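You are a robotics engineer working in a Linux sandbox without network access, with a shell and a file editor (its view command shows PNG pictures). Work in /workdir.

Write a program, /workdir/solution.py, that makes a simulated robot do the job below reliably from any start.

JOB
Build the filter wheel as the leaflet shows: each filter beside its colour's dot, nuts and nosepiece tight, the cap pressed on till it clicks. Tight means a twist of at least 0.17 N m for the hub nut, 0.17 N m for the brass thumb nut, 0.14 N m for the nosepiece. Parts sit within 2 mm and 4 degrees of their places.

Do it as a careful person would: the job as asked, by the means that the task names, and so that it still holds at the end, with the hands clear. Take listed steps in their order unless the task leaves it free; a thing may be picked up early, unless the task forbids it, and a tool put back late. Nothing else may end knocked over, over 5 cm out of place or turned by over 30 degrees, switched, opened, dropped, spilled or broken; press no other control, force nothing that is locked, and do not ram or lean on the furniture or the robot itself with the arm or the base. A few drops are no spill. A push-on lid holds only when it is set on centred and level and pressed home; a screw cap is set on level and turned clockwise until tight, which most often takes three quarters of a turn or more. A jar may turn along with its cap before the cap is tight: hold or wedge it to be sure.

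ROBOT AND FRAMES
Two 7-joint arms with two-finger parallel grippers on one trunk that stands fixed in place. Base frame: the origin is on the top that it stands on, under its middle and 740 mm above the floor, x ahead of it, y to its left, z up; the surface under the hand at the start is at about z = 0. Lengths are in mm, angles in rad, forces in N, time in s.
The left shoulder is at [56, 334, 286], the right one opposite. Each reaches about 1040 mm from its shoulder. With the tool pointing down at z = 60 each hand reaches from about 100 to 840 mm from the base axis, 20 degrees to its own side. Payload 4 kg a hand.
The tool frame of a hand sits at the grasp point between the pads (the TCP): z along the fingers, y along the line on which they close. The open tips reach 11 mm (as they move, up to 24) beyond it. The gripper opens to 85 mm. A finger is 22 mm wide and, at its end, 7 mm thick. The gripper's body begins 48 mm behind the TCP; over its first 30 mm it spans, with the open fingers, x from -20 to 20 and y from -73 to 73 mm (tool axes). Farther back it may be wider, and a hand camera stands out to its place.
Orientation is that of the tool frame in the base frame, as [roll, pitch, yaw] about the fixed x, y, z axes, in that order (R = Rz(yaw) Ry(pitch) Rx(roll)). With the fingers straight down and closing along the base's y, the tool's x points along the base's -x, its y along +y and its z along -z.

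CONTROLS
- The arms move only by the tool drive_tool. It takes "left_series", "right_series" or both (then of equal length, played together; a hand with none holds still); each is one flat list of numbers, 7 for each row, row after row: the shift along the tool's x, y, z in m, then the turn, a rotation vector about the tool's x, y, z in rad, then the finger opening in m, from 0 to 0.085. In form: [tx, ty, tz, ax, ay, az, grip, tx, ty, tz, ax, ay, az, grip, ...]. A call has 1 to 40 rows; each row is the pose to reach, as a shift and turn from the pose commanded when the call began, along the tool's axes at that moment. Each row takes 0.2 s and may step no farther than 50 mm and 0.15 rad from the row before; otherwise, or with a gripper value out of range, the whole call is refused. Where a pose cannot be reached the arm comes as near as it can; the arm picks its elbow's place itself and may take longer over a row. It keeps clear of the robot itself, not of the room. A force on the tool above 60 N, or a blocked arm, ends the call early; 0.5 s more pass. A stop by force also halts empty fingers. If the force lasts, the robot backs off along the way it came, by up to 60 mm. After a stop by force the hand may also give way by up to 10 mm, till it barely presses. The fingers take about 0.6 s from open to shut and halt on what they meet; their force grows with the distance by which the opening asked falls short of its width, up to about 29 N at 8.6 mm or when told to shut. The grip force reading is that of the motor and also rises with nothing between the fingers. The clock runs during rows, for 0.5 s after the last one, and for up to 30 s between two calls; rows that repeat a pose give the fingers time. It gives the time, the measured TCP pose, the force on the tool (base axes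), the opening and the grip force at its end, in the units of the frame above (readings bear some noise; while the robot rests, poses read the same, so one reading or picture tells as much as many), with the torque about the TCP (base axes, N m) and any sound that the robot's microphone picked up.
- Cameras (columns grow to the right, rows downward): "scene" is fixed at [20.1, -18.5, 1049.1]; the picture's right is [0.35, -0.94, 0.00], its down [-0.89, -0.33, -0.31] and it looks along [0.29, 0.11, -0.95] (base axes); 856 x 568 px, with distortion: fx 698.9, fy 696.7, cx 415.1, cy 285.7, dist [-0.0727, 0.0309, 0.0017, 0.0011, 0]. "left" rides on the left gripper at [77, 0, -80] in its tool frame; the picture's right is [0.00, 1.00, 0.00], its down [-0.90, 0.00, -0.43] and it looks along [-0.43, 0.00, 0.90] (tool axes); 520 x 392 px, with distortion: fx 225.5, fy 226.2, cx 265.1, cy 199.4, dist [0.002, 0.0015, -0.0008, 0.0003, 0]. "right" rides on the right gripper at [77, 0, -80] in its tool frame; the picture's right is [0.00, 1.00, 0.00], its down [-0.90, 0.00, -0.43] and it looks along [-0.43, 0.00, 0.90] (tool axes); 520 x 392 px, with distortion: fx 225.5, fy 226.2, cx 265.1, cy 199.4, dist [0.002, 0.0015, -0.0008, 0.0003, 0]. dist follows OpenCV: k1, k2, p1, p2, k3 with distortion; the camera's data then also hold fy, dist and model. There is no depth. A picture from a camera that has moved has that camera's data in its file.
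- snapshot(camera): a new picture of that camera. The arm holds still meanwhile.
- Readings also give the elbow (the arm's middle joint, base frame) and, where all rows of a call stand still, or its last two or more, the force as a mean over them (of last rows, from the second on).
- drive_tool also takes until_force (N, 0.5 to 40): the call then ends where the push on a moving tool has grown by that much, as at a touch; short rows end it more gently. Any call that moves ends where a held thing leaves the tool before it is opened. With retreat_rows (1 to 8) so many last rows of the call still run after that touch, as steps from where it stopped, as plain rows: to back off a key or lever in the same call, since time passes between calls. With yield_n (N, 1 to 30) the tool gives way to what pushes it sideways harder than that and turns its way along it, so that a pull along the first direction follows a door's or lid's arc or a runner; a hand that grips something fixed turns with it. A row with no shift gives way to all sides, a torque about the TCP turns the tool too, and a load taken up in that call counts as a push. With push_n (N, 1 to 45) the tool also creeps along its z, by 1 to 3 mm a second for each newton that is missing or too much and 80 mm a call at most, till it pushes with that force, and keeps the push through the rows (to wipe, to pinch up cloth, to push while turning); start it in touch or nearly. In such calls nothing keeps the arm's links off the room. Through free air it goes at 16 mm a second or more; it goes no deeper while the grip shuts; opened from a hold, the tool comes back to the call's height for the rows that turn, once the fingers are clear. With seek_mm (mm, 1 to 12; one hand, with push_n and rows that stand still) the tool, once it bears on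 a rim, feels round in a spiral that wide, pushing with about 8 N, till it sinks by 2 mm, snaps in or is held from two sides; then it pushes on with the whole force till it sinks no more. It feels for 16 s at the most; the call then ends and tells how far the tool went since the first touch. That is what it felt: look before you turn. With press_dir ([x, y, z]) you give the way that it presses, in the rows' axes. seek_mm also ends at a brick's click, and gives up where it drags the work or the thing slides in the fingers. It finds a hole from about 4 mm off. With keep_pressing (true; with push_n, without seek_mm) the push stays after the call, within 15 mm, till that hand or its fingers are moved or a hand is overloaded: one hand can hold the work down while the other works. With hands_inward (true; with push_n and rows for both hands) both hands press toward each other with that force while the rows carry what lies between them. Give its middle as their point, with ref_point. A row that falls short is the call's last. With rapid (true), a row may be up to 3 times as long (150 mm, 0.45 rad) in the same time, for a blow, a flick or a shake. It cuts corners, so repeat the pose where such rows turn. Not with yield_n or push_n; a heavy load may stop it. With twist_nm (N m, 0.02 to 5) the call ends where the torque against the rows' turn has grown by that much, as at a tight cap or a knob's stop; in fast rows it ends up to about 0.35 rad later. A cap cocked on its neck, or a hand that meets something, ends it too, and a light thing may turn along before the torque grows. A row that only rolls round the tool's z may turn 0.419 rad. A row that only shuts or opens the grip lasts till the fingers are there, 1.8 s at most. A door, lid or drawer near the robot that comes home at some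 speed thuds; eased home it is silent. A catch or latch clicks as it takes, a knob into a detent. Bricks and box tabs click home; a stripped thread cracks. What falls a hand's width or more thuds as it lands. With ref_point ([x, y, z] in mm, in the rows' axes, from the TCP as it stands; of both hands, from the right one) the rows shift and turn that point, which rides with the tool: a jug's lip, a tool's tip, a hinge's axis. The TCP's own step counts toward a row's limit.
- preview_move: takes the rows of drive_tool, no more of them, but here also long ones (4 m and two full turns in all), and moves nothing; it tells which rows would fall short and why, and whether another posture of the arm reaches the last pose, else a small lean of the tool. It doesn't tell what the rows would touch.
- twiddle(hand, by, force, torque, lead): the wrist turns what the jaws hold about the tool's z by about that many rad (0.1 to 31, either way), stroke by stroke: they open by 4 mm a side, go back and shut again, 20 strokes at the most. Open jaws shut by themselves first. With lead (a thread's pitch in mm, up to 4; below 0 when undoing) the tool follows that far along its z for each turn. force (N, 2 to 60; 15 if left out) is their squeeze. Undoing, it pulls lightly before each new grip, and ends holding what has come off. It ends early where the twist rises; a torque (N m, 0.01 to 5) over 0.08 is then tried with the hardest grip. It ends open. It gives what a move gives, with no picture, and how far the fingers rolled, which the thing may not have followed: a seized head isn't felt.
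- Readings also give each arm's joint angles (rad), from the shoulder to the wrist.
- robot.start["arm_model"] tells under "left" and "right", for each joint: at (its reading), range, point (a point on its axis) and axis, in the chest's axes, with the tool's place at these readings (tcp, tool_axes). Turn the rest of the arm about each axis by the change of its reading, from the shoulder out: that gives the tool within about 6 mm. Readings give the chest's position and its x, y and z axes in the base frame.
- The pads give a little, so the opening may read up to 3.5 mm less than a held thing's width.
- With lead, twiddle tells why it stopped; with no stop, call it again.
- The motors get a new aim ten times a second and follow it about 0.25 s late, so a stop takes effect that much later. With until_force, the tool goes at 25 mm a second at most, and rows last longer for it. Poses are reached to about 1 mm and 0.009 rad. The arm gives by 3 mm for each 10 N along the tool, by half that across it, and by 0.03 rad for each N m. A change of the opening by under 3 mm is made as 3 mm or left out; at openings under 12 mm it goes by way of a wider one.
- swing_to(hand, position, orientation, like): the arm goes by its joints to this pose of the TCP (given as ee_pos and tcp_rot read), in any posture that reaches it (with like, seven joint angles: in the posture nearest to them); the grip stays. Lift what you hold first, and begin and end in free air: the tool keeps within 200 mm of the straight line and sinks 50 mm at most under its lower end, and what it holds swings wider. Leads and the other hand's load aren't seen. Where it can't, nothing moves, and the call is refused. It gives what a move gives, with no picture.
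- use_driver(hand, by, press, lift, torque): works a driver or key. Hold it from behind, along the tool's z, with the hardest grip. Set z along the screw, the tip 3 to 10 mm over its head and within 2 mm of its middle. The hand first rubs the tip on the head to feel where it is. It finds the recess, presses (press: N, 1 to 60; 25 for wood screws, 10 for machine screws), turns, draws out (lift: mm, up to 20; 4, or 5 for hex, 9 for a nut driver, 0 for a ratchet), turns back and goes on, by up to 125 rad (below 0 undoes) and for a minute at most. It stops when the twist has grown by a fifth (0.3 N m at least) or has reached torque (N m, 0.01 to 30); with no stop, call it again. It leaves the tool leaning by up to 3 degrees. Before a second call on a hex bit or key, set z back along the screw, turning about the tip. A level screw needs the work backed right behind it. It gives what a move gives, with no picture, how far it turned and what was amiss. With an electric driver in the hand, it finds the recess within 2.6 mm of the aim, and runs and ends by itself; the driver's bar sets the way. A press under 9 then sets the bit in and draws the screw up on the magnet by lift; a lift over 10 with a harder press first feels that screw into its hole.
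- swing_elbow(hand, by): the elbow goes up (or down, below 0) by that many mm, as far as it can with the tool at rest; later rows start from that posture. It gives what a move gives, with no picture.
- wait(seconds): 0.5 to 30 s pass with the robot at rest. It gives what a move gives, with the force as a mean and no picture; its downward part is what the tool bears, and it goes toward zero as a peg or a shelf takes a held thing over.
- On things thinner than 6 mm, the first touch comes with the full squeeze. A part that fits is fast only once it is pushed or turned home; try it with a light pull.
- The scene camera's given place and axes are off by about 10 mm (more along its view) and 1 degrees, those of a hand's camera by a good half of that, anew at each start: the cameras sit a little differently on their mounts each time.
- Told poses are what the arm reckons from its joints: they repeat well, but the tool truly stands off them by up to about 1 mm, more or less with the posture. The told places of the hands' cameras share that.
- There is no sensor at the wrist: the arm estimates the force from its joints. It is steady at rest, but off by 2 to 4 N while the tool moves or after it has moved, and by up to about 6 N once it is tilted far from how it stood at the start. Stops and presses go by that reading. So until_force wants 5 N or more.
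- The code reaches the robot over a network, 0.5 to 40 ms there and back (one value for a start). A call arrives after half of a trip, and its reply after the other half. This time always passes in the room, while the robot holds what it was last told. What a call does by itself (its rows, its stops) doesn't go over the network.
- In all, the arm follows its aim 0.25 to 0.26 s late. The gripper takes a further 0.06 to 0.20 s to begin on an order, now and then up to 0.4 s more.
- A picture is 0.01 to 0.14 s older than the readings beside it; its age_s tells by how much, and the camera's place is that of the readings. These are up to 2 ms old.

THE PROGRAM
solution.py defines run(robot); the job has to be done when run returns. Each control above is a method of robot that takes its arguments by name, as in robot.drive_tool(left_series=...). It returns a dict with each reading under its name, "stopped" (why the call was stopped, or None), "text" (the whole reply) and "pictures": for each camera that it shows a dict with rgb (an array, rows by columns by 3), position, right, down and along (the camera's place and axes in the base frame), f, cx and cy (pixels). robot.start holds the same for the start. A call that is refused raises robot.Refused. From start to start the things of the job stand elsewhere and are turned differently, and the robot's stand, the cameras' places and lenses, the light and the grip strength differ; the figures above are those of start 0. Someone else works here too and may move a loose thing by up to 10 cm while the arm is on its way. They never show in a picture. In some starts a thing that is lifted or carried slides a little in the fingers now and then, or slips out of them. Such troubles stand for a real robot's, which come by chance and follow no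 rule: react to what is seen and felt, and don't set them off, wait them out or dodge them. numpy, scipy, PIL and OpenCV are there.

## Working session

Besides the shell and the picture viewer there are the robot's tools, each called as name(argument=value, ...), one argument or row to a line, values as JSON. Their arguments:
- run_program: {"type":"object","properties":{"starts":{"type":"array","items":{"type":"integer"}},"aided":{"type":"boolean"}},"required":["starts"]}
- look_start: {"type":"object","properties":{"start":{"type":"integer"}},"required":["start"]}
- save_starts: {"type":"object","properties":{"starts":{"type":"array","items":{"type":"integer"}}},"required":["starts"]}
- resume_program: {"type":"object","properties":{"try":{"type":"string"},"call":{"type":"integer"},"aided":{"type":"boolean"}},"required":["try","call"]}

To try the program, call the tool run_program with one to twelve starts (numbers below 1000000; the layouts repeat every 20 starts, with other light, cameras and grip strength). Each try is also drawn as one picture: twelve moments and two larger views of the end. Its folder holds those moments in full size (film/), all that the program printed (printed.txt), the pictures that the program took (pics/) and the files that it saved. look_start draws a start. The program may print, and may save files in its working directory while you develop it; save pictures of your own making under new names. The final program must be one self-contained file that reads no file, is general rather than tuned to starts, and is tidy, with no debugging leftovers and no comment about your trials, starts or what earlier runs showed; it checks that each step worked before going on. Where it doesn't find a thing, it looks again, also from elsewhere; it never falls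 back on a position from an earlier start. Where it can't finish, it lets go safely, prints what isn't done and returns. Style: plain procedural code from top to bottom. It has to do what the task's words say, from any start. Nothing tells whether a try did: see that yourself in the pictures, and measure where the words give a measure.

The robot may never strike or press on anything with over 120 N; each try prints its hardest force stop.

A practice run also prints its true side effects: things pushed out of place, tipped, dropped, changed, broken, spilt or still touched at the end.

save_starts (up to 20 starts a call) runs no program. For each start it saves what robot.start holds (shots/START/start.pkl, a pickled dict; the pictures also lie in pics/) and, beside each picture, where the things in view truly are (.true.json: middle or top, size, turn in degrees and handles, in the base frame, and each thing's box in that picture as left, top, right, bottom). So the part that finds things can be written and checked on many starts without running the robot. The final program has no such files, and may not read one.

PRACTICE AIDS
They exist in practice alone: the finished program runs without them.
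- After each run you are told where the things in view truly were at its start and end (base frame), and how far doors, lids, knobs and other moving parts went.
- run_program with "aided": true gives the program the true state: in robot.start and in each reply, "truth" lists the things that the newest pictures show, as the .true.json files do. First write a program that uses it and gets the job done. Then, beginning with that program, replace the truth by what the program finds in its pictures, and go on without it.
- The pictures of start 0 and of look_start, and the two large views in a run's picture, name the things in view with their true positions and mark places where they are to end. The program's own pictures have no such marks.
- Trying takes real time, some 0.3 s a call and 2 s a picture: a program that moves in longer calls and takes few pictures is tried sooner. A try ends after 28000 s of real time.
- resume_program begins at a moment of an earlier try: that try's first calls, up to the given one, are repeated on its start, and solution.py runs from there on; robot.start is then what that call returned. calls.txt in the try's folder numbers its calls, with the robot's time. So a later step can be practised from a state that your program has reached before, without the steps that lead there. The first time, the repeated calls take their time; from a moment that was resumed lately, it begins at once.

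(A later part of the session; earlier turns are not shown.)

```bash
cd /workdir; cat src/20_plan.py
```

```text
# ---------------------------------------------------------------- reach and clearance

def wrist_of(hand, pose):
    """Where the wrist is for a tool pose, seen from the shoulder."""
    return pose[:3, 3] - WRIST_TO_TCP * pose[:3, 2] - SHOULDER[hand]


def bearing(vector):
    return np.arctan2(vector[1], vector[0])


def twist(hand, pose):
    """How far the wrist is rolled from its middle, where the camera faces away from the shoulder."""
    return wrap(heading(pose) - bearing(wrist_of(hand, pose)))


def arm_shape(hand, pose):
    """The elbow-up joint angles for a tool pose (roughly), and how far the wrist is from the shoulder."""
    wrist = wrist_of(hand, pose)
    span, way = np.linalg.norm(wrist), bearing(wrist)
    side = np.clip(span, 110, 730)
    bend = np.pi - np.arccos((UPPER_ARM ** 2 + FOREARM ** 2 - side ** 2) / (2 * UPPER_ARM * FOREARM))
    lift = np.arccos(wrist[2] / span) - np.arccos((UPPER_ARM ** 2 + side ** 2 - FOREARM ** 2) / (2 * UPPER_ARM * side))
    forearm = [np.sin(lift + bend) * np.cos(way), np.sin(lift + bend) * np.sin(way), np.cos(lift + bend)]
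    flex = np.arccos(np.clip(pose[:3, 2] @ forearm, -1, 1))
    return np.array([-SIDE[hand] * way, lift, 0, bend, 0, flex, -SIDE[hand] * twist(hand, pose)]), span


def in_reach(hand, pose, spare=0.0):
    """Whether the arm has a pose within its joints' ranges; the tool can lean far only in the arm's own plane."""
    joints, span = arm_shape(hand, pose)
    outward, sideways, _ = pose[:3, 2] @ upright(0, 0, 0, bearing(wrist_of(hand, pose)))[:3, :3]
    return (252 + spare < span < 705 - spare and joints[5] < 1.95 and abs(joints[6]) < 2.75
            and abs(sideways) + 0.75 * min(outward, 0) < 0.3)


def hand_balls(width):
    """The gripper, its camera and the wrist as balls in the tool frame: x, y, z, radius."""
    tip, half = tip_reach(width), width / 2
    balls = [(0, 0, -80, 40), (0, 0, -130, 46), (0, 0, -190, 46), (0, 0, -250, 46), (0, 0, -309, 52),
             (80, 0, -84, 25), (48, 0, -92, 18), (50, 22, -168, 36), (50, -22, -168, 36)]
    for sign in (1, -1):
        balls += [(x, sign * (half + 3.5), tip - back, 5.5) for x in (-6, 6) for back in (5.5, 16, 27)]
        balls += [(0, sign * (half + 13), tip - 50, 14), (0, sign * (0.45 * half + 35), -48, 20)]
    return np.array(balls, float)


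def part_balls(name, grasp):
    """The rims of a held part as balls in the tool frame."""
    rims = [(x + (radius - 2) * np.cos(angle), y + (radius - 2) * np.sin(angle), z)
            for x, y, radius, bottom, top in BULK[name]
            for z in (bottom + 2, top - 2) for angle in np.arange(12) * np.pi / 6]
    return np.c_[apply(grasp, np.array(rims)), np.full(len(rims), 2.0)]


def height_of(name):
    return BULK[name][:, 4].max()


def bulk_of(name, pose):
    """Upright cylinders round the pieces of a part, however it lies."""
    x, y, radius, bottom, top = BULK[name].T
    middles, length = apply(pose, np.c_[x, y, (bottom + top) / 2]), (top - bottom) / 2
    tilt = np.hypot(*pose[:2, 2])
    half = radius * tilt + length * abs(pose[2, 2])
    return np.c_[middles[:, :2], np.hypot(radius, length * tilt), middles[:, 2] - half, middles[:, 2] + half]


def middle_of(name, pose):
    return pose[:3, 3] + pose[:3, 2] * height_of(name) / 2


def bottom_of(name, pose):
    return bulk_of(name, pose)[:, 3].min()


def scene(but=None):
    """The name and pose of all that stands on the table or on the base."""
    parts = [(thing["name"], thing["pose"]) for thing in things if thing is not but]
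    return parts + [(name, pose @ place) for base, pose in parts if base == "base" for name, place in fitted]


def obstacles(but=None):
    return np.vstack([ROBOT_BULK] + [bulk_of(name, pose) for name, pose in scene(but)])


def gaps(points, bulk):
    """How far each point is from the nearest of the cylinders."""
    across = np.linalg.norm(points[:, None, :2] - bulk[:, :2], axis=2) - bulk[:, 2]
    along = np.maximum(bulk[:, 3] - points[:, 2:], points[:, 2:] - bulk[:, 4])
    return (np.hypot(np.maximum(across, 0), np.maximum(along, 0)) + np.minimum(np.maximum(across, along), 0)).min(1)


def clearance(poses, balls, bulk):
    """The least gap between the balls, carried through the poses, and the cylinders."""
    centres = np.vstack([apply(pose, balls[:, :3]) for pose in poses])
    return (gaps(centres, bulk) - np.tile(balls[:, 3], len(poses))).min()


def beyond(points, radii=0.0):
    """How far balls reach into the room's edge: the wall on the right, the leaflet leaning at the back."""
    x, y, z = points.T
    return radii + np.maximum(WALL - y, np.minimum(x - 0.7 * z - LEAFLET_FOOT, 330 - np.abs(y)))


def trespass(pose, balls):
    return max(beyond(apply(pose, balls[:, :3]), balls[:, 3]).max(), 0)


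def sweep(hand, start, end, step=32.0, detour=(0, 0)):
    """Poses from start to end, round the shoulder, with the wrist rolling through its middle."""
    ends = []
    for pose in (start, end):
        out = pose[:2, 3] - SHOULDER[hand][:2]
        yaw = bearing(out) + wrap(heading(pose) - twist(hand, pose) - bearing(out)) + twist(hand, pose)
        lean = turn_of(np.linalg.inv(tool_down((0, 0, 0), yaw)) @ pose)
        ends.append(np.r_[np.linalg.norm(out), bearing(out), pose[2, 3], yaw, lean])
    change = ends[1] - ends[0]
    length = np.linalg.norm([change[0], change[1] * max(ends[0][0], ends[1][0]), change[2]])
    turning = abs(change[3]) + np.linalg.norm(change[4:])
    count = int(np.ceil(max((length + 2 * np.linalg.norm(detour)) / step, turning / 0.12, 1)))
    poses = []
    for share in np.arange(1, count + 1) / count:
        radius, way, z, yaw, *lean = ends[0] + change * share
        place = SHOULDER[hand][:2] + radius * np.array([np.cos(way), np.sin(way)])
        poses.append(tool_down((*(place + np.sin(np.pi * share) * np.array(detour)), z), yaw) @ frame(turn=lean))
    return poses


def line(start, end, step=32.0):
    """Poses on the straight way from start to end."""
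    shift, turn = end[:3, 3] - start[:3, 3], turn_of(np.linalg.inv(start) @ end)
    count = int(np.ceil(max(np.linalg.norm(shift) / step, np.linalg.norm(turn) / 0.12, 1)))
    return [shifted(start, shift * k / count) @ frame(turn=turn * k / count) for k in range(1, count + 1)]


def loaded_balls(hand):
    balls = hand_balls(opening[hand])
    return np.vstack([balls, part_balls(*held[hand])]) if held[hand] else balls


def headroom(hand, pose):
    """How far the hand has to rise from this pose to pass, with its load, over all parts."""
    balls = loaded_balls(hand)
    ceiling = max([61.0] + list(obstacles()[len(ROBOT_BULK):, 4])) + 12
    return max(ceiling - (apply(pose, balls[:, :3])[:, 2] - balls[:, 3]).min(), 0)


def high_route(hand, start, goal):
    """A way over the top of all parts; it comes from the open middle of the table to the mast and the leaflet."""
    balls, bulk = loaded_balls(hand), obstacles()
    overs = []
    for pose in (start, goal):
        lift = headroom(hand, pose)
        overs.append([shifted(pose, (0, 0, lift)), shifted(pose, (0.7 * lift, 0, lift)),
                      shifted(pose, (np.clip(pose[0, 3], 240, LEAFLET_FOOT - 70) - pose[0, 3], 0, lift))])
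    best = None
    for leave, arrive in sorted(np.ndindex(3, 3), key=sum):
        first, last = overs[0][leave], overs[1][arrive]
        up = line(start, overs[0][min(leave, 1)]) + (line(overs[0][1], first) if leave == 2 else [])
        down = (line(last, overs[1][1]) if arrive == 2 else []) + line(overs[1][min(arrive, 1)], goal)
        way = up + sweep(hand, first, last) + down
        gap = min(clearance(way, balls, ROBOT_BULK), 20)
        if leave or arrive:
            gap = min(gap, 20 + clearance(way, balls, bulk)) - 1
        gap -= 50 * (not all(in_reach(hand, pose, -6) for pose in way))
        gap -= sum(trespass(pose, balls) for pose in way) / 20
        if best is None or gap > best[0]:
            best = gap, way
        if gap >= 19:
            break
    return best[1]


def lowest_pass(hand, pose, bulk):
    """The least height of the TCP at which the hand and its load, as in this pose, pass over what stands there."""
    name, grasp = held[hand]
    balls, pieces = hand_balls(opening[hand]), bulk_of(name, pose @ grasp)
    centres = apply(pose, balls[:, :3])
    discs = np.vstack([np.c_[centres[:, :2], balls[:, 3], centres[:, 2] - balls[:, 3]], pieces[:, :4]])
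    under = np.linalg.norm(discs[:, None, :2] - bulk[:, :2], axis=2) < discs[:, None, 2] + bulk[:, 2] + 9
    over_table = height_of(name) - GRIP[name][1] + 5 - pieces[:, 3].min()
    return pose[2, 3] + np.where(under, bulk[:, 4] + 8 - discs[:, None, 3], over_table).max(initial=over_table)


def low_route(hand, start, goal):
    """A way that keeps the load low and, where it can, takes it round the other parts; None if there is none."""
    balls, bulk = loaded_balls(hand), obstacles()[len(ROBOT_BULK):]
    depths = [(end, trespass(end, balls)) for end in (start, goal)]
    nearest = min(clearance([start, goal], balls, ROBOT_BULK) - 2, 15)
    options = []
    for detour in np.ndindex(5, 5):
        way = [start] + sweep(hand, start, goal, 20, min(apart(start, goal) / 4, 55) * (np.array(detour) - 2))
        floors = np.array([lowest_pass(hand, pose, bulk) for pose in way])
        floors[[0, -1]] = np.maximum(floors[[0, -1]], (start[2, 3], goal[2, 3]))
        rows_off = np.abs(np.subtract.outer(np.arange(len(way)), np.arange(len(way))))
        heights = (floors - 20 * np.maximum(rows_off - 1, 0)).max(1)
        way = [shifted(pose, (0, 0, height - pose[2, 3])) for pose, height in zip(way, heights)]
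        steps = [apart(one, other) for one, other in zip(way, way[1:])]
        options.append((np.dot(steps, [(pose @ held[hand][1])[2, 3] for pose in way[1:]]), way))
    for _, way in sorted(options, key=lambda option: option[0]):
        allowed = [max(max(depth - 0.5 * apart(end, pose), 0) for end, depth in depths) + 3 for pose in way]
        if all(in_reach(hand, pose, -6) and trespass(pose, balls) < depth for pose, depth in zip(way, allowed)):
            if clearance(way, balls, ROBOT_BULK) > nearest:
                return line(start, way[0], 20) + way[1:] + line(way[-1], goal, 20)
    return None


def route(hand, start, goal):
    """A load is carried low, so that it has not far to fall, provided that all that stands in its way is known."""
    return held[hand] and not missing() and low_route(hand, start, goal) or high_route(hand, start, goal)


# ---------------------------------------------------------------- choosing a hand and a grasp

WIDER, LOOSER = 20, 7                      # how much the fingers open beyond a part's width to take it and to let go
LEANS = (0, 6, 12, 18, 24, 30, 35, 40, -10, -20)   # in degrees; leaning out, a hand reaches nearer to its own shoulder


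def grasp_pose(name, pose, yaw, lean=0.0):
    """The tool's pose with its finger tips beside the part."""
    width, height = GRIP[name]
    aside = np.clip(20 * lean, -6, 6)
    tips = pose[:3, 3] + (0, 0, height + (11 - abs(aside)) * abs(np.sin(lean)))
    return tool_down(tips, yaw, lean) @ frame((-aside, 0, -tip_reach(width)))


def grasp_cost(hand, goal, width, bulk, least_gap=1.5):
    """How awkward it is to bring the fingers, opened to this width, down to the goal."""
    way = [shifted(goal, (0, 0, up)) for up in (0, 15, 35, 70)]
    if not (in_reach(hand, way[0]) and in_reach(hand, way[-1])):
        return np.inf
    balls = hand_balls(width)
    gap = clearance(way, balls, bulk)
    if gap < least_gap or trespass(goal, balls) > 100:
        return np.inf
    stretch, crossing = max(arm_shape(hand, goal)[1] - 600, 0), max(-SIDE[hand] * goal[1, 3] - 120, 0)
    return 0.5 * twist(hand, goal) ** 2 + 8 / gap + trespass(goal, balls) / 15 + stretch / 50 + crossing / 100


def best_grasp(hand, thing, goal, leans=(0,), keep_turn=False):
    """The cheapest way for a hand to take a thing to the goal.

    Gives its cost, the hand, the tool's lean, and the tool's yaw at the thing and at the goal.
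    With keep_turn the thing has to arrive turned as the goal is.
    """
    name, start = thing["name"], thing["pose"]
    width, bulk = GRIP[name][0], obstacles(but=thing)
    turns = np.radians(np.arange(0, 360, 15))
    takes, gives = heading(start) + turns, heading(goal) + turns
    penalty = sum(4 + 2 * np.cos(takes - yaw) for failed, yaw in thing["failed"] if failed == hand)
    best = (np.inf, hand, 0, 0, 0)
    for lean in np.radians(leans):
        taking = [grasp_cost(hand, grasp_pose(name, start, yaw, lean), width + WIDER, bulk) for yaw in takes]
        taking = np.array(taking) + penalty + 6 * abs(lean)
        if taking.min() < best[0]:
            giving = [grasp_cost(hand, grasp_pose(name, goal, yaw, lean), width + LOOSER, bulk) for yaw in gives]
            costs = np.add.outer(taking, giving)
            if keep_turn:
                costs[~np.eye(len(turns), dtype=bool)] = np.inf
            take, give = np.unravel_index(costs.argmin(), costs.shape)
            best = min(best, (costs[take, give], hand, lean, takes[take], gives[give]))
    return best


def free_spots(name, near, but=None):
    """Places on the table with room for the part and the fingers, the handiest first."""
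    spots = np.array([(x, y) for x in range(170, 591, 20) for y in range(-400, 441, 20)], float)
    bulk = obstacles(but)
    radius = (np.hypot(*BULK[name].T[:2]) + BULK[name][:, 2]).max()
    room = (np.linalg.norm(spots[:, None] - bulk[:, :2], axis=2) - bulk[:, 2]).min(1) - radius
    room = np.minimum(room, LEAFLET_FOOT + 15 - radius - spots[:, 0] + 3 * np.maximum(np.abs(spots[:, 1]) - 330, 0))
    ranks = np.linalg.norm(spots - near[:2, 3], axis=1) - 5 * np.minimum(room, 45)
    return [upright(*spots[index]) for index in np.argsort(ranks) if room[index] > 12]


def plan(thing, seat):
    """How to take a thing to its seat: a grasp, and a free spot if it has to be set down and taken anew on the way."""
    keyed = thing["name"] in KEYED
    options = [(best_grasp(hand, thing, seat, keep_turn=keyed), None) for hand in HANDS]
    if min(grasp[0] for grasp, _ in options) > 12:
        for spot in free_spots(thing["name"], seat, but=thing)[:120:6]:
            moved = {**thing, "pose": spot, "failed": []}
            onward = min(best_grasp(hand, moved, seat, keep_turn=keyed)[0] for hand in HANDS)
            if onward < 12 and apart(spot, thing["pose"]) > 30:
                cost, *grasp = min(best_grasp(hand, thing, spot, LEANS) for hand in HANDS)
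                options.append(((cost + onward + 3, *grasp), spot))
                if sum(np.isfinite(grasp[0]) for grasp, _ in options[2:]) == 3:
                    break
    return min(options, key=lambda option: option[0][0])


# ---------------------------------------------------------------- planning to stand a fallen part up

STEEPEST = (-60, 25)                       # how far the tool leans either way to set a part down, in degrees


def tip_corners(pose, width):
    return apply(pose, np.array([(x, y * (width / 2 + 3), tip_reach(width)) for x in (-11, 11) for y in (-1, 1)]))


def pad_cover(tip, points):
    """How well the pads cover a line, given by its points in the tool frame, in square mm."""
    depth = np.minimum(11 - np.abs(points[:, 0]), tip - points[:, 2])
    return np.clip(depth, 0, 4).mean() * np.linalg.norm(points[-1] - points[0])


def turning_lean(grasp):
    """The tool's lean that has a held part most nearly upright, and the tilt that is left, in degrees."""
    upright_at = np.degrees(np.arctan2(-grasp[0, 2], -grasp[2, 2]))
    lean = np.clip(upright_at, *STEEPEST)
    return lean, abs(upright_at - lean)


def rescue_grasps(hand, thing):
    """The ways to take a part however it lies, across its axis or by its faces: cost, hand, tool pose and width."""
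    name, pose = thing["name"], thing["pose"]
    _, _, radius, bottom, top = BULK[name][int(name in KEYED)]
    bulk, axis, options = obstacles(but=thing), pose[:3, 2], []
    for yaw in bearing(axis) + np.radians(np.arange(0, 360, 15)):
        endways = abs(axis @ (-np.sin(yaw), np.cos(yaw), 0))
        if endways < 0.3:
            width, middle, touch = 2 * radius, pose[:3, 3] + axis * (bottom + top) / 2, axis * (top - bottom) / 2
        elif endways > 0.9 and name not in KEYED:
            width, middle, touch = height_of(name), middle_of(name, pose), np.array([0, 0, 0.7 * radius])
        else:
            continue
        contacts = middle + np.outer(np.linspace(-1, 1, 9), touch)
        penalty = sum(4 + 2 * np.cos(yaw - failed) for other, failed in thing["failed"] if other == hand)
        for lean in np.radians((-15, 0, 15, 25, 35)):
            for aside, depth in np.mgrid[-8:9:4, 0:7:2].reshape(2, -1).T:
                goal = tool_down(middle, yaw, lean) @ frame((aside, 0, depth - tip_reach(width)))
                back, corners = np.linalg.inv(goal), tip_corners(goal, width)
                cover = pad_cover(tip_reach(width), apply(back, contacts))
                over_disc = name not in KEYED or apply(np.linalg.inv(pose), corners)[:, 2].min() > bottom + 0.8
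                if cover > 6 and corners[:, 2].min() > 1.5 and over_disc:
                    tilted = np.interp(turning_lean(back @ pose)[1], (0, 25, 40, 90, 120), (0, 0.5, 3, 10, 20))
                    cost = tilted + 10 * endways if endways < 0.3 else 24 - 10 * endways
                    cost += penalty + 40 / cover + abs(aside) / 8 + abs(lean)
                    options.append((cost + grasp_cost(hand, goal, width + 12, bulk, 0.7), hand, goal, width))
    return [option for option in options if np.isfinite(option[0])]


def turning_way(hand, name, grasp, width, spot):
    """Poses with the part a little over a spot, from the tool upright to its lean for setting the part down."""
    lean = np.radians(turning_lean(grasp)[0] if abs(grasp[1, 2]) < 0.5 else 0)
    way = []
    for share in np.linspace(0, 1, int(abs(lean) / 0.11) + 2):
        pose = tool_down((0, 0, 0), bearing(spot[:3, 3] - SHOULDER[hand]), share * lean)
        lowest = min(bottom_of(name, pose @ grasp), tip_corners(pose, width)[:, 2].min())
        way.append(shifted(pose, (*(spot[:2, 3] - middle_of(name, pose @ grasp)[:2]), 12 - lowest)))
    return way


def plan_rescue(thing):
    """A hand, its grasp and the width there, and the way over a free spot by which it stands the thing up; or None."""
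    name, bulk = thing["name"], obstacles(but=thing)
    spots, best = free_spots(name, thing["pose"], but=thing), (np.inf, None)
    for hand in HANDS:
        for cost, _, goal, width in sorted(rescue_grasps(hand, thing), key=lambda option: option[0])[:3]:
            balls = hand_balls(width + 12)
            for spot in spots:
                way = turning_way(hand, name, np.linalg.inv(goal) @ thing["pose"], width, spot)
                down = shifted(way[-1], (0, 0, -12))
                if (in_reach(hand, way[0], 25) and in_reach(hand, down, 28) and trespass(way[0], balls) < 1
                        and clearance(way + [down], balls, bulk) > 10):
                    total = cost + apart(spot, thing["pose"]) / 100
                    best = min(best, (total, (hand, goal, width, way)), key=lambda option: option[0])
                    break
    return best[1]
```

```bash
cd /workdir; cat src/50_know.py; ls runs/034_start144; ls runs/034_start144/pics | sed -n 60,120p | tr '\n' ' '
```

```text
# ---------------------------------------------------------------- keeping track of the parts

def add_thing(name, pose, lost=False, failed=()):
    things.append({"name": name, "pose": pose, "lost": lost, "failed": list(failed)})


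def forget(thing):
    things[:] = [other for other in things if other is not thing]


def known(name):
    return [thing for thing in things if thing["name"] == name and not thing["lost"]]


def the_base():
    return next(thing for thing in things if thing["name"] == "base")


def pose_of(name):
    return next(pose for other, pose in scene() if other == name)


def missing():
    """The names of the parts that are neither on the base, nor in a hand, nor known on the table."""
    names = [thing["name"] for thing in things if not thing["lost"]] + [name for name, _ in fitted]
    names += [part[0] for part in held.values() if part]
    return [name for name in BULK if names.count(name) < (2 if name == "thumb nut" else 1)]


def overlaps(name, pose):
    own = bulk_of(name, pose)
    others = np.vstack([ROBOT_BULK] + [bulk_of(thing["name"], thing["pose"]) for thing in things if not thing["lost"]])
    room = np.linalg.norm(own[:, None, :2] - others[:, :2], axis=2) - own[:, None, 2] - others[:, 2]
    return room[:, others[:, 3] < 10].min() < -8


def confirmed(name, pose, views):
    """The leaflet pictures the parts, so where it may be in the way two views have to agree on a part."""
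    shares = [fit(name, pose, [view], "", (1.5,))[1] for view in views]
    return sum(share > 0.4 for share in shares) >= (2 if pose[0, 3] > LEAFLET_FOOT else 1)


def discover(names, views):
    """Searches the views for these parts standing on the table, the large ones first."""
    for name in sorted(names, key=lambda name: -BULK[name][0][2]):
        for pose, score in find(name, views):
            if score > 0.6 and name in missing() and not overlaps(name, pose) and confirmed(name, pose, views):
                add_thing(name, pose)
                dbg("found", name, pz(pose), score)


def refresh(view):
    """Checks that the loose parts in plain view still stand where they did."""
    camera = eye(view)
    for thing in things:
        name, pose = thing["name"], thing["pose"]
        if name != "base" and standing(pose) and apart(pose, camera) < 0.9 * camera[2, 3]:
            rim = apply(pose, circle(RING[name][0], RING[name][1], RING[name][2] + 2, 24, EITHER)[:, :3])
            if visible(view, name, pose, rim).mean() > 0.8:
                now, share = fit(name, pose, [view], "xy", (7, 4, 2, 1.5))
                if share < 0.4:
                    thing["lost"] = True
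                    dbg("lost", name, pz(pose), share)
                elif apart(now, pose) > 3:
                    thing["pose"] = now


def scan(robot, hand, x):
    """Pictures along a line across the hand's side of the table."""
    poses = [tool_down((x, SIDE[hand] * y, 200), -SIDE[hand] * np.pi / 2) for y in (380, 240, 100, -40)]
    return [look(robot, hand) for pose in poses if in_reach(hand, pose) and travel(robot, hand, pose)]


def base_sightings(views):
    """The base's pose in the view that shows it most clearly and in those that agree, each with its view."""
    found = [(share, pose, view) for view in views for pose, share in find("base", [view], free="xyz")[:1]]
    found.sort(key=lambda result: -result[0])
    return [(pose, view) for share, pose, view in found
            if share > max(found[0][0] - 0.2, 0.6) and np.linalg.norm(pose[:3, 3] - found[0][1][:3, 3]) < 60]


def agree_on_base(hand, sightings):
    """Shifts the camera on its mount so that the sightings fall together on the table; gives the base's pose."""
    first = sightings[0][0]
    slopes = np.vstack([np.c_[np.eye(3)[:, :2], -view["tool"][:3, :3]] for _, view in sightings])
    misses = np.concatenate([pose[:3, 3] - (*first[:2, 3], 0) for pose, _ in sightings])
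    change = np.linalg.solve(slopes.T @ slopes + 0.05 * np.eye(5), slopes.T @ misses)
    mount[hand] = shifted(mount[hand], change[2:])
    return upright(*(first[:2, 3] + change[:2]), 0, heading(first))


def calibrate(robot, hand, turn=0.0):
    """Finds the base and learns from it how the hand's camera sits on its mount; gives the pictures taken, or None."""
    mount.pop(hand, None)
    views, close = [], []
    for x in (330, 450, 240):
        views += scan(robot, hand, x)
        sightings = base_sightings(views)
        if sightings:
            break
    else:
        return None
    place = sightings[0][0][:2, 3]
    out = place - SHOULDER[hand][:2]
    for roll, back, z in ((-1.5, 10, 105), (0, 50, 105), (0, 0, 190), (1.5, 10, 105)):
        goal = tool_down((*place, z), bearing(out) + SIDE[hand] * (roll + turn)) @ frame((-back, 0, 0))
        if travel(robot, hand, goal if in_reach(hand, goal) else shifted(goal, (*(60 * out / np.linalg.norm(out)), 0))):
            close.append(look(robot, hand))
    base = agree_on_base(hand, base_sightings(close) or sightings)
    base, share = fit("base", base, close, "xy", (10, 6, 4, 2, 1.5), with_mount=True)
    base, overall = fit("base", base, close + views, "xy", (4, 3, 2, 2), with_mount=True)
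    dbg("calibrated", hand, pz(base), share, overall, mount[hand][:3, 3])
    if min(share, overall) < 0.75 or len(close) < 3:
        return None
    if known("base"):
        offset[hand] = pose_of("base")[:3, 3] - base[:3, 3]
        return [{**view, "tool": shifted(view["tool"], offset[hand])} for view in views]
    add_thing("base", base)
    return views


def look_round(robot, place, height):
    """Pictures of a place from three sides, by the hand that reaches it better and, if need be, by the other."""
    views = []
    for hand in sorted(HANDS, key=lambda hand: abs(np.linalg.norm(place[:2] - SHOULDER[hand][:2]) - 360)):
        park(robot, OTHER[hand])
        out = place[:2] - SHOULDER[hand][:2]
        middle = SHOULDER[hand][:2] + out * np.clip(np.linalg.norm(out), 270, 620) / np.linalg.norm(out)
        for roll in (0, 1.7, -1.7):
            goal = tool_down((max(middle[0], 170), middle[1], height), bearing(out) + roll)
            goal = shifted(goal, (0, 0, headroom(hand, goal)))
            for _ in range(10):
                if trespass(goal, hand_balls(85)) > 5:
                    goal = shifted(goal, (-15, 0, 0) if goal[1, 3] > WALL + 120 else (0, 15, 0))
            if in_reach(hand, goal) and travel(robot, hand, goal):
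                if opening[hand] < 85:
                    set_fingers(robot, hand, 85)
                views.append(look(robot, hand))
        if len(views) >= 2:
            break
    return views


def examine(robot, name, pose, views):
    """Takes a closer look at what may be a fallen part; gives its pose and how well the pictures bear it out."""
    if name in KEYED:
        pose, share = recognise(name, pose, views, "xyzab")
        return pose, 200 * (share - 0.3)
    middle = middle_of(name, pose)
    found = find_lying(name, look_round(robot, middle, max(middle[2] + 55, 80)), middle, 0)
    return found[0][::2] if found else (pose, 0)


def search(robot, name, place, failed=()):
    """Looks for a part round a place, however it lies; tells whether it was found."""
    views, count = look_round(robot, place, 190), len(things)
    if name in KEYED:
        discover([name], views)
    if len(things) > count:
        return True
    best, surest = None, 25
    for pose, _, evidence in find_lying(name, views, place, 90 if name in KEYED else 130)[:3]:
        dbg("  candidate", name, middle_of(name, pose), np.degrees(tilt_of(pose)), _, evidence)
        if evidence > -20 and surest < 50:
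            pose, evidence = examine(robot, name, pose, views)
            dbg("  examined", name, middle_of(name, pose), np.degrees(tilt_of(pose)), evidence)
            if evidence > surest:
                best, surest = pose, evidence
    if best is None:
        return False
    if best[2, 3] < 4 and tilt_of(best) < (0.05 if name in KEYED else 0.25):
        best = upright(*middle_of(name, best)[:2], 0, heading(best))
    add_thing(name, best, failed=failed if np.linalg.norm(best[:2, 3] - place[:2]) < 20 else ())
    return True


def find_base_again(robot):
    """Measures the base, which may have been pushed, by its sides."""
    base = the_base()
    views = look_round(robot, base["pose"][:3, 3], 190)
    guesses = [base["pose"] @ upright(x, y, 0, turn)
               for x in range(-60, 61, 30) for y in range(-60, 61, 30) for turn in (-0.3, 0, 0.3)]
    results = []
    for guess in guesses + [base["pose"]]:
        base["pose"] = guess
        results.append(fit("base", guess, views, "xy", (16, 10, 6, 4, 2, 1.5)))
    pose, share = max(results, key=lambda result: result[1])
    dbg(" base again", pz(pose), share)
    if share > 0.5:
        base["pose"], base["lost"] = pose, False


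def search_table(robot, name):
    """Looks for a part all over the table, from the base outwards; tells whether it was found."""
    find_base_again(robot)
    middle = pose_of("base")[:3, 3]
    places = [middle] + [np.array([x, y, 0.0]) for x in (200, 420) for y in range(-400, 401, 200)]
    return any(search(robot, name, place) for place in sorted(places, key=lambda place: np.linalg.norm(place - middle)))


def find_lost(robot):
    """Looks for each part that isn't where it was, round the place where it was last."""
    for thing in [thing for thing in things if thing["lost"]]:
        if thing["name"] == "base":
            find_base_again(robot)
        else:
            forget(thing)
            search(robot, thing["name"], thing["pose"][:3, 3], thing["failed"])
calls.txt
film
film.png
pics
printed.txt
solution.py
083_left.png 088_left.json 088_left.png 090_left.json 090_left.png 099_left.json 099_left.png 101_left.json 101_left.png 103_left.json 103_left.png 105_left.json 105_left.png 109_left.json 109_left.png 112_left.json 112_left.png 114_left.json 114_left.png 121_left.json 121_left.png 123_left.json 123_left.png 127_right.json 127_right.png 129_right.json 129_right.png 132_right.json 132_right.png 136_right.json 136_right.png 138_right.json 138_right.png 146_right.json 146_right.png 149_right.json 149_right.png 152_left.json 152_left.png 154_left.json 154_left.png 157_left.json 157_left.png 162_left.json 162_left.png 164_left.json 164_left.png 169_left.json 169_left.png 171_left.json 171_left.png 174_left.json 174_left.png 176_left.json 176_left.png 179_left.json 179_left.png 182_left.json 182_left.png 185_left.json 185_left.png 
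```

```bash
cd /workdir; ls runs/034_start144/pics/*.png | xargs -n1 basename | tr '\n' ' '; echo; cat dev/rec.py | head -80; cat mk.sh final.sh; cat src/40_see.py
```

```text
000_left.png 000_right.png 000_scene.png 007_left.png 010_left.png 012_left.png 014_left.png 018_left.png 020_left.png 023_left.png 025_left.png 029_right.png 032_right.png 034_right.png 036_right.png 040_right.png 042_right.png 045_right.png 047_right.png 053_left.png 055_left.png 057_left.png 060_left.png 066_right.png 068_right.png 070_right.png 072_right.png 078_left.png 080_left.png 083_left.png 088_left.png 090_left.png 099_left.png 101_left.png 103_left.png 105_left.png 109_left.png 112_left.png 114_left.png 121_left.png 123_left.png 127_right.png 129_right.png 132_right.png 136_right.png 138_right.png 146_right.png 149_right.png 152_left.png 154_left.png 157_left.png 162_left.png 164_left.png 169_left.png 171_left.png 174_left.png 176_left.png 179_left.png 182_left.png 185_left.png 192_left.png 194_left.png 200_right.png 202_right.png 207_right.png 211_right.png 216_right.png 220_left.png 224_left.png 227_left.png 232_right.png 234_right.png 237_right.png 240_right.png 242_right.png 248_right.png 250_right.png 253_left.png 255_left.png 258_left.png 261_left.png 264_left.png 272_left.png 274_left.png 277_right.png 282_left.png 284_left.png 287_left.png 292_left.png 294_left.png 302_left.png 304_left.png 306_left.png 308_left.png 311_left.png 315_left.png 317_left.png 363_left.png 365_left.png 368_right.png 370_right.png 373_right.png 376_right.png 378_right.png 386_right.png 388_right.png 390_right.png 392_right.png 395_right.png 398_right.png 400_right.png 456_right.png 458_right.png 460_right.png 462_right.png 465_right.png 470_right.png 472_right.png 553_right.png 555_right.png 559_left.png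 561_left.png 564_left.png 568_left.png 570_left.png 610_left.png 612_left.png 616_right.png 618_right.png 621_right.png 625_right.png 627_right.png 638_right.png 640_right.png 


# ======== development wrapper (not part of the final program) ========
_out = open('debug.txt', 'w')
_print = print
def print(*a):
    _print(*a, file=_out, flush=True)
    if str(a[0]).startswith(('Not', 'cpu')): _print(*a)
import pickle as _pk, time as _tm, traceback as _tb
_run = run
_log = []
class _Rec:
    def __init__(s, r): s.r = r; s.start = r.start; s.Refused = r.Refused; s._keep('start', {}, r.start)
    def _keep(s, n, kw, rep):
        d = dict(rep)
        d['pictures'] = {c: {**p, 'rgb': cv2.imencode('.png', p['rgb'])[1]} for c, p in rep.get('pictures', {}).items()}
        _log.append((n, kw, d))
    def __getattr__(s, n):
        def f(**kw):
            try: rep = getattr(s.r, n)(**kw)
            except s.Refused as e:
                print('   REFUSED', n, e); _log.append((n, kw, 'refused ' + str(e))); raise
            s._keep(n, kw, rep)
            t = [l for l in rep['text'].split('\n') if not l.startswith(('left_', 'right_', 'chest', 'time_s', 'left joints', 'right joints', 'truth', 'head pan'))]
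            t = [l.replace('the force on the tool changed by as much as was asked; the commanded pose now lies on the row\'s line, as far along as the tool got', 'force') for l in t]
            if (t or rep['stopped']) and n not in ('snapshot',) and not (n == 'swing_elbow' and not rep['stopped']): print('   #%d %s t=%s' % (len(_log) - 1, n, rep.get('time_s')), ' | '.join(t)[:400])
            return rep
        return f
def dbg(*a):
    print('[%d]' % (len(_log) - 1), *[np.round(x, 2) if isinstance(x, (np.ndarray, float)) else x for x in a])
def run(robot):
    np.set_printoptions(precision=2, suppress=True, linewidth=170)
    t0 = _tm.process_time()
    try: _run(_Rec(robot))
    finally:
        _pk.dump(_log, open('log.pkl', 'wb')); print('cpu', round(_tm.process_time() - t0, 1))
def pz(p): return np.r_[p[:3,3],np.degrees(turn_of(upright(0,0,0,-heading(p))@p)[:2]),np.degrees(heading(p))]
_states={}
def keep():
    _states[len(_log)-1]=_pk.dumps(dict(readings={k:v for k,v in readings.items() if k!='pictures'},opening=opening,offset=offset,mount=mount,balance=balance,held=held,breadth=breadth,sighting=sighting,things=things,fitted=fitted))
    _pk.dump(_states,open('states.pkl','wb')); dbg('state kept')
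def restore(b):
    import base64
    for k,v in _pk.loads(base64.b64decode(b)).items():
        g=globals()[k]
        if isinstance(g,dict): g.update(v)
        else: g[:]=v
def true_yaw(hand):
    p=np.array(readings[hand+'_ee_pos'][:2])
    c=[t for t in readings.get('truth') or [] if ('nut' in t['name'] or 'nose' in t['name']) and np.linalg.norm(np.array(t['centre'][:2])-p)<6]
    b=[t['yaw'] for t in readings.get('truth') or [] if t['name']=='drive base']
    return 'Y%s/%s'%(c[0]['yaw'] if c else None, b[0] if b else None)
#!/bin/bash
# usage: mk.sh files... -> solution.py
cat "$@" > solution.py && python3 -m py_compile solution.py && echo ok $(wc -l < solution.py) lines
#!/bin/bash
# builds the final solution.py (no debugging lines)
python3 - <<'PY'
import glob, re, ast
parts=[''.join(l for l in open(f) if not l.lstrip().startswith('dbg(')).strip('\n') for f in sorted(glob.glob('/workdir/src/[1-6]*.py'))]
s='\n\n\n'.join(parts)+'\n'
ast.parse(s)
open('/workdir/solution.py','w').write(s)
print('ok', s.count('\n'), 'lines; longest', max(map(len,s.split('\n'))))
PY


# ---------------------------------------------------------------- what the parts look like

# The colour inside an edge less the colour outside it; EITHER takes any contrast.
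LIGHT, DARK, EITHER = np.ones(3) / 3, -np.ones(3) / 3, np.zeros(3)
# An edge shows while the cosine between its outward normal and the way to the camera lies in this range.
# Seen from well behind, an edge hides the shadow at its foot.
NEAR, FAR, WELL_BEHIND, ALL_ROUND = (0, 1), (-1, 0), (-1, -0.12), (-1, 1)
CHROMA = np.array([[1, -0.5, -0.5], [0, 0.866, -0.866]])


def tint(name):
    hue = np.radians(HUE[name][0])
    return np.array([np.cos(hue), np.sin(hue)]) @ CHROMA


def spoke(radius, degrees):
    return radius * np.cos(np.radians(degrees)), radius * np.sin(np.radians(degrees))


def circle(middle, z, radius, count, tone, side=ALL_ROUND, arc=(0, 360)):
    """Points on a round edge, as rows of x, y, z, the outward normal's x and y, side and tone."""
    x, y = spoke(1, arc[0] + (arc[1] - arc[0]) * (np.arange(count) + 0.5) / count)
    return np.c_[middle[0] + radius * x, middle[1] + radius * y, 0 * x + z, x, y, np.tile([*side, *tone], (count, 1))]


def segment(start, end, z, count, tone, side=ALL_ROUND):
    """The same for a straight edge with its outside on the right."""
    x, y = np.linspace(start, end, count).T
    along = np.subtract(end, start) / np.linalg.norm(np.subtract(end, start))
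    return np.c_[x, y, np.tile([z, along[1], -along[0], *side, *tone], (count, 1))]


AXIS, WINDOW, POSTS = (0, 0), (0, -40), ((72, 0), (-72, 0))
BASE_SIDES = [((-68, -68.1), (68, -68.1)), ((82.1, -54), (82.1, 54)),
              ((68, 68.1), (-68, 68.1)), ((-82.1, 54), (-82.1, -54))]
EDGES = {name: np.vstack(edges) for name, edges in {
    "base": [circle(WINDOW, 18, 14.1, 32, LIGHT), circle(WINDOW, 18, 11.9, 32, DARK),
             circle((0, 16), 18, 2.5, 10, LIGHT)]
    + [segment(*ends, 17.1, 24, DARK, WELL_BEHIND) for ends in BASE_SIDES],
    "carousel": [circle(AXIS, 6, 58, 72, LIGHT)]
    + [circle(spoke(40, angle), 6, 12.25, 20, DARK) for angle in FILTERS.values()]
    + [circle(spoke(18.8, angle), 6, 4.4, 10, tint(name)) for name, angle in FILTERS.items()],
    "keeper": [circle(AXIS, 3, 56, 72, DARK, FAR), circle(AXIS, 0, 56, 72, DARK, NEAR),
               circle((0, 7.45), 13, 2.2, 8, LIGHT)]
    + [circle(spoke(40, angle), z, 10.4, 20, LIGHT, side)
       for angle in FILTERS.values() for z, side in ((3, NEAR), (0, FAR))],
    "cover": [circle(AXIS, 28, 63, 90, tint("cover"), FAR), circle(AXIS, 0, 63, 90, tint("cover"), NEAR),
              circle(WINDOW, 33.5, 17.8, 36, -tint("cover"), NEAR), circle(WINDOW, 33.5, 17.8, 36, LIGHT, FAR),
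              circle(WINDOW, 33.5, 14.7, 36, DARK)]
    + [circle(post, 28, 9, 16, tint("cover"), FAR, (way - 85, way + 85)) for post, way in zip(POSTS, (0, 180))]
    + [circle(post, 28, 3.4, 12, -tint("cover"), NEAR) for post in POSTS],
    "hub nut": [circle(AXIS, 10.7, 10.5, 36, EITHER), circle(AXIS, 10.7, 3.5, 18, DARK)],
    "thumb nut": [circle(AXIS, 11.7, 10.5, 36, EITHER), circle(AXIS, 11.7, 3.5, 18, DARK)],
    "nosepiece": [circle(AXIS, 39.2, 15.8, 36, EITHER), circle(AXIS, 39.8, 11.9, 48, DARK)],
    "cap": [circle(AXIS, 13.3, 18.9, 54, tint("cap"))],
    **{name: [circle(AXIS, 15.8, 13.8, 48, tint(name))] for name in FILTERS},
}.items()}
# The ring by which a part is searched for (middle, z, radius), and the radius at which its colour is read.
RING = {"base": (WINDOW, 18, 13, 7), "carousel": (AXIS, 6, 58, 55), "keeper": (AXIS, 3, 56, 53),
        "cover": (AXIS, 28, 63, 59), "hub nut": (AXIS, 11, 11, 7), "thumb nut": (AXIS, 12, 11, 7),
        "nosepiece": (AXIS, 40, 13.5, 13.5), "cap": (AXIS, 14, 19, 15),
        **{name: (AXIS, 16.5, 14, 12) for name in FILTERS}}
# The marks that tell the six like turns of a disc apart: place and colour.
MARKS = {"carousel": [((*spoke(18.8, angle), 6), tint(name)) for name, angle in FILTERS.items()],
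         "keeper": [((0, 7.45, 13), LIGHT)]}
# The radii of the bores in the small parts' bottom and top faces.
BORES = {"hub nut": (3.5, 3.5), "thumb nut": (3.5, 3.5), "nosepiece": (11.9, 11.9), "cap": (16.2, 0),
         **{name: (9.7, 10.8) for name in FILTERS}}
KEYED = ("base", "carousel", "keeper", "cover")


# ---------------------------------------------------------------- pictures

def told_mount(hand, picture):
    camera = frame(picture["position"])
    camera[:3, :3] = Rotation.from_matrix(np.array([picture[key] for key in ("right", "down", "along")]).T).as_matrix()
    return np.linalg.inv(tool(hand)) @ camera


def look(robot, hand):
    """A picture from a hand's camera, with what is needed to measure in it."""
    picture = robot.snapshot(camera=hand)["pictures"][hand]
    image = cv2.GaussianBlur(picture["rgb"].astype(np.float32), (0, 0), 0.6)
    if hand not in mount:
        mount[hand] = told_mount(hand, picture)
        balance[hand] = 110 / np.median(image[:200, 100:-100], (0, 1))
    return {"hand": hand, "lens": picture, "image": image * balance[hand].astype(np.float32), "tool": tool(hand),
            "width": readings[hand + "_opening"], "held": held[hand]}


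def eye(view):
    return view["tool"] @ mount[view["hand"]]


def project(view, points):
    camera, lens = eye(view), view["lens"]
    local = (points - camera[:3, 3]) @ camera[:3, :3]
    depth = np.maximum(local[..., 2], 1.0)
    x, y = np.clip(local[..., 0] / depth, -2, 2), np.clip(local[..., 1] / depth, -2, 2)
    k1, k2, p1, p2 = lens["dist"][:4]
    square = x * x + y * y
    scale = 1 + square * (k1 + k2 * square)
    return np.stack([lens["cx"] + lens["f"] * (x * scale + 2 * p1 * x * y + p2 * (square + 2 * x * x)),
                     lens["cy"] + lens["fy"] * (y * scale + 2 * p2 * x * y + p1 * (square + 2 * y * y))], -1)


def sample(view, pixels):
    grid = pixels.astype(np.float32).reshape(len(pixels), -1, 2)
    colours = cv2.remap(view["image"], grid, None, cv2.INTER_CUBIC, borderMode=cv2.BORDER_REPLICATE)
    return colours.reshape(*pixels.shape[:-1], 3)


def in_picture(view, points):
    """Which points lie in the picture and not behind the gripper."""
    pixels = project(view, points)
    free = ((pixels > 4) & (pixels < np.array(view["image"].shape[1::-1]) - 5)).all(-1)
    back = np.linalg.inv(view["tool"])
    camera = apply(back, eye(view)[:3, 3])
    rays = apply(back, points) - camera
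    tip, half = tip_reach(view["width"]), view["width"] / 2
    boxes = [((-22, -75, -80), (22, 75, -44))]
    for sign in (1, -1):
        boxes += [((-12.5, sign * (half - 1), tip - 40), (12.5, sign * (half + 11), tip + 1.5)),
                  ((-16, sign * (half + 4), tip - 60), (16, sign * (half + 26), tip - 27)),
                  ((-21, sign * (half / 2 + 2), -50), (21, sign * (half / 2 + 52), tip - 42))]
    for corners in boxes:
        one, other = ((corner - camera) / (rays + 1e-9) for corner in corners)
        free &= np.minimum(one, other).max(-1) > np.minimum(np.maximum(one, other).min(-1), 1)
    return free


def hidden_by(name, pose, camera, points, own=False, margin=0.5):
    """Which points a part hides from the camera; its own edges are not hidden by the piece that they lie on."""
    back = np.linalg.inv(pose)
    points, camera = apply(back, points), apply(back, camera)
    rays = camera - points + 1e-6
    hidden = np.zeros(points.shape[:-1], bool)
    for x, y, radius, bottom, top in BULK[name]:
        low, high = np.sort([np.clip((z - points[..., 2]) / rays[..., 2], 0, 1) for z in (bottom, top)], 0)
        spokes = points[..., :2] - (x, y)
        nearest = np.clip(-(spokes * rays[..., :2]).sum(-1) / (rays[..., :2] ** 2).sum(-1), low, high)
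        crossed = np.linalg.norm(spokes + nearest[..., None] * rays[..., :2], axis=-1) < radius + margin
        crossed &= (high - low) * np.linalg.norm(rays, axis=-1) > 1.2
        hidden |= crossed & ~(own & (np.linalg.norm(spokes, axis=-1) < radius + 1))
    return hidden


def in_sight(view, name, pose, points):
    """Which points round a part are hidden neither by the gripper nor by the other parts."""
    free = in_picture(view, points)
    others = [(other, place) for other, place in scene() if apart(place, pose) < 170]
    if view["held"]:
        others.append((view["held"][0], view["tool"] @ view["held"][1]))
    for other, place in others:
        if other != name or np.linalg.norm(place[:3, 3] - pose[:3, 3]) > 30 and name == "thumb nut":
            free &= ~hidden_by(other, place, eye(view)[:3, 3], points)
    return free


def visible(view, name, pose, points):
    """Which points on a part show in the view."""
    return in_sight(view, name, pose, points) & ~hidden_by(name, pose, eye(view)[:3, 3], points, own=True)


# ---------------------------------------------------------------- measuring a part by its edges

def pictured(view, points, tangents):
    """Where edge points lie in the picture, and the edge's normals there."""
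    pixels = project(view, points)
    along = project(view, points + 0.1 * tangents) - pixels
    return pixels, along[:, ::-1] * (-1, 1) / (np.linalg.norm(along, axis=1)[:, None] + 1e-9)


def edges_in(view, name, pose):
    """The edge points that show on a part which is the right way up: in space, in the picture, normals and tones."""
    model = EDGES[name]
    points = apply(pose, model[:, :3])
    normals = model[:, 3:5] @ pose[:3, :2].T
    rays = eye(view)[:3, 3] - points
    facing = (rays * normals).sum(1) / np.linalg.norm(rays, axis=1)
    shown = (model[:, 5] < facing) & (facing < model[:, 6]) & visible(view, name, pose, points)
    return points[shown], *pictured(view, points[shown], np.cross(pose[:3, 2], normals[shown])), model[shown, 7:]


def outline(name, pose, camera):
    """The rims and sides that show on a round part, however it lies: points, tangents and tones."""
    seen_from = apply(np.linalg.inv(pose), camera)
    distance, towards = np.hypot(*seen_from[:2]), bearing(seen_from)
    edges = []
    for _, _, radius, bottom, top in BULK[name][~BULK[name][:, :2].any(1)]:
        angles = np.linspace(0, 2 * np.pi, 30 if radius < 30 else 60, endpoint=False)
        side_shows = distance * np.cos(angles - towards) > radius
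        for z, way in ((bottom, -1), (top, 1)):
            face_shows = way * (seen_from[2] - z) > 0
            edges += [(radius - 0.2, angle, z, way, 0, 0) for angle in angles[side_shows | face_shows]]
        if distance > 1.5 * radius:
            edges += [(radius, towards + way * np.arccos(radius / distance), z, 0, -way, 0)
                      for way in (-1, 1) for z in np.arange(bottom + 1.5, top - 1, 2.5)]
    for radius, z, way in zip(BORES.get(name, ()), (0, height_of(name)), (-1, 1)):
        if radius and way * (seen_from[2] - z) > 0.3 * distance:
            dark = name not in FILTERS or z == 0
            edges += [(radius, angle, z, way, 0, dark) for angle in angles[::1 if radius > 5 else 2]]
    radius, angle, z, around, along, bore = np.array(edges).T
    points = apply(pose, np.c_[radius * np.cos(angle), radius * np.sin(angle), z])
    tangents = np.c_[-around * np.sin(angle), around * np.cos(angle), along] @ pose[:3, :3].T
    shown = ~hidden_by(name, pose, camera, points, margin=-0.7)
    points -= 0.3 * np.outer(around, pose[:3, 2])
    return points[shown], tangents[shown], np.outer(bore, DARK)[shown]


def outline_in(view, name, pose):
    points, tangents, tones = outline(name, pose, eye(view)[:3, 3])
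    shown = in_sight(view, name, pose, points)
    return points[shown], *pictured(view, points[shown], tangents[shown]), tones[shown]


def find_edges(view, pixels, across, tones, reach):
    """How far along its normal each point finds its edge, and how clear that edge is (0 to 1)."""
    steps = np.arange(-reach - 1, reach + 1.01, 0.5)
    spots = pixels[:, None] + steps[:, None] * across[:, None]
    aside = 0.7 * across[:, None, ::-1] * (1, -1)
    profiles = (sample(view, spots + aside) + sample(view, spots - aside)) / 2
    drops = profiles[:, :-2] - profiles[:, 2:]
    any_change = np.hypot(drops.mean(2), np.linalg.norm(drops @ CHROMA.T, axis=2))
    contrast = np.where(tones.any(1)[:, None], (drops * tones[:, None]).sum(2), any_change)
    before, middle, after = contrast[:, :-2], contrast[:, 1:-1], contrast[:, 2:]
    peaks = np.where((middle >= before) & (middle >= after), middle, 0) * (1 - 0.5 * (steps[2:-2] / reach) ** 2)
    best = np.arange(len(pixels)), peaks.argmax(1)
    bend = np.minimum(before[best] - 2 * middle[best] + after[best], -1e-6)
    offsets = steps[2:-2][best[1]] + np.clip(0.25 * (before[best] - after[best]) / bend, -0.25, 0.25)
    return offsets, np.clip((peaks[best] - 2) / 8, 0, 1)


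def motions(pivot, points):
    """How the points move for a shift along, and a turn about, each axis of the pivot (a turn of 1 is 0.01 rad)."""
    axes = pivot[:3, :3].T
    return np.array([np.broadcast_to(axis, points.shape) for axis in axes]
                    + [0.01 * np.cross(axis, points - pivot[:3, 3]) for axis in axes])


def fit(name, pose, views, free="xy", reaches=(5, 3, 2, 1.5), edges=edges_in, with_mount=False):
    """Moves the part's pose till its edges lie on those in the views; gives it with the share that do.

    free names what may change: the place (x, y, z), the tilt (a, b) and, of a keyed part, the turn.
    with_mount fits the mount of the views' camera too. Bright faces look a little larger than they
    are; that swell is one more unknown, so that it is not taken for nearness.
    """
    loose = np.array([axis in free for axis in "xyzab"] + [name in KEYED] + [with_mount] * 6)
    damping = np.diag([0.03] * loose.sum() + [6.0])
    for reach in reaches:
        slopes, offsets, clearness = [], [], []
        for view in views:
            points, pixels, across, tones = edges(view, name, pose)
            if len(points) >= 8:
                moves = np.concatenate([motions(pose, points), -motions(eye(view), points)])[loose]
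                shifts = ((project(view, points + 0.01 * moves) - pixels) * across).sum(2).T / 0.01
                slopes.append(np.c_[shifts, np.where(tones.sum(1) < -0.5, -1, 1)])
                found = find_edges(view, pixels, across, tones, reach)
                offsets.append(found[0])
                clearness.append(found[1])
        if not slopes:
            return pose, 0.0
        slopes, offsets, clearness = np.vstack(slopes), np.concatenate(offsets), np.concatenate(clearness)
        misses, change = offsets, np.zeros(12)
        for softness in (reach, reach / 2, reach / 4, reach / 4):
            weighted = slopes.T * clearness / (1 + (misses / softness) ** 2)
            solution = np.linalg.solve(weighted @ slopes + damping, weighted @ offsets)
            solution[-1] = np.clip(solution[-1], -0.6, 0.6)
            misses, change[loose] = offsets - slopes @ solution, solution[:-1]
        pose = pose @ frame(change[:3], 0.01 * change[3:6])
        if with_mount:
            mount[views[0]["hand"]] = mount[views[0]["hand"]] @ frame(change[6:9], 0.01 * change[9:])
    return pose, float((clearness * (np.abs(misses) < 0.9)).sum() / (len(misses) + 4))


# ---------------------------------------------------------------- finding parts that stand on the table

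def grain_of(image):
    """An image's edges as complex numbers: the size tells how clear they are, half the angle which way they face."""
    slope = (cv2.Sobel(image, -1, 1, 0) + 1j * cv2.Sobel(image, -1, 0, 1)) / 8
    return (slope ** 2).mean(2) / ((np.abs(slope) ** 2).mean(2) + 12)


def ring_places(name, views):
    """The places on the table where the views show most of the part's ring."""
    _, z, radius, _ = RING[name]
    cell, margin = 1.5, radius + 6
    x, y = np.meshgrid(*(np.arange(low - margin, high + margin, cell) for low, high in zip(*TABLE)))
    points = np.stack([x, y, 0 * x + z], -1)
    grain, seen = np.zeros(x.shape, complex), np.zeros(x.shape)
    for view in views:
        camera = eye(view)[:3, 3]
        near = np.hypot(x - camera[0], y - camera[1]) < 1.2 * camera[2]
        if near.any():
            part = np.ix_(near.any(1), near.any(0))
            weight = near[part] & in_picture(view, points[part])
            if view["held"]:
                weight &= ~hidden_by(view["held"][0], view["tool"] @ view["held"][1], camera, points[part])
            grain[part] += weight * grain_of(sample(view, project(view, points[part])))
            seen[part] += weight
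    span = np.arange(-int(margin / cell), int(margin / cell) + 1) * cell
    spokes = span[None] + 1j * span[:, None] + 1e-9
    band = np.exp(-0.5 * ((np.abs(spokes) - radius) / 1.2) ** 2)
    band /= band.sum()
    kernel = band * (spokes / np.abs(spokes)) ** 2
    score = cv2.filter2D(grain.real, -1, kernel.real) + cv2.filter2D(grain.imag, -1, kernel.imag)
    score /= cv2.filter2D(seen, -1, band) + 0.4
    peaks = np.argwhere((score == cv2.dilate(score, np.ones((13, 13)))) & (score > 0.1))
    return [points[row, column, :2] for row, column in sorted(peaks, key=lambda peak: -score[tuple(peak)])[:40]]


def colours_at(name, pose, views, points):
    points = apply(pose, points)
    return np.vstack([sample(view, project(view, points))[visible(view, name, pose, points)] for view in views])


def hues(name, colours):
    """Which colours are strong ones, and how far their hues are off the part's, as a share of its leeway."""
    chroma = colours @ CHROMA.T / (colours.mean(-1)[..., None] + 20)
    hue, leeway = np.radians(HUE.get(name, (0, 180)))
    return np.linalg.norm(chroma, axis=-1) > 0.2, wrap(np.arctan2(chroma[..., 1], chroma[..., 0]) - hue) / leeway


def has_colour(name, place, views):
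    """Whether the ring at this place has the part's colour, or none if the part is grey."""
    middle, z, _, radius = RING[name]
    points = circle(middle, z, radius, 24, EITHER)[:, :3]
    strong, misses = hues(name, colours_at(name, upright(*(place - middle)), views, points))
    if len(strong) < 6:
        return False
    return strong.mean() > 0.3 and abs(np.median(misses[strong])) < 1 if name in HUE else strong.mean() < 0.25


def recognise(name, ring, views, free):
    """The part's pose if its ring lies over this frame, and the share of its edges that the views bear out."""
    turns = np.radians(np.arange(0, 60 if name in MARKS else 360, 10)) if name in KEYED else [0]
    poses = [ring @ upright(0, 0, 0, turn) @ np.linalg.inv(upright(*RING[name][0])) for turn in turns]
    reaches = (7, 3, 1.5) if name in KEYED else (3, 2, 1.5)
    pose, share = max((fit(name, pose, views, free, reaches) for pose in poses), key=lambda result: result[1])
    if name in MARKS:
        poses = [pose @ upright(0, 0, 0, turn) for turn in np.arange(6) * np.pi / 3]
        pose = max(poses, key=lambda pose: marks_match(name, pose, views))
        pose, share = fit(name, pose, views, free, (2, 1.5))
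    return pose, share


def marks_match(name, pose, views):
    return sum((colours_at(name, pose, views, np.array([point])) @ tone).sum() for point, tone in MARKS[name])


def find(name, views, free="xy"):
    """The poses at which the views show such a part, with their scores, the best first."""
    places = [place for place in ring_places(name, views) if has_colour(name, place, views)]
    found = [recognise(name, upright(*place), views, free) for place in places[:2 if name in KEYED else 8]]
    return sorted(found, key=lambda result: -result[1])
```

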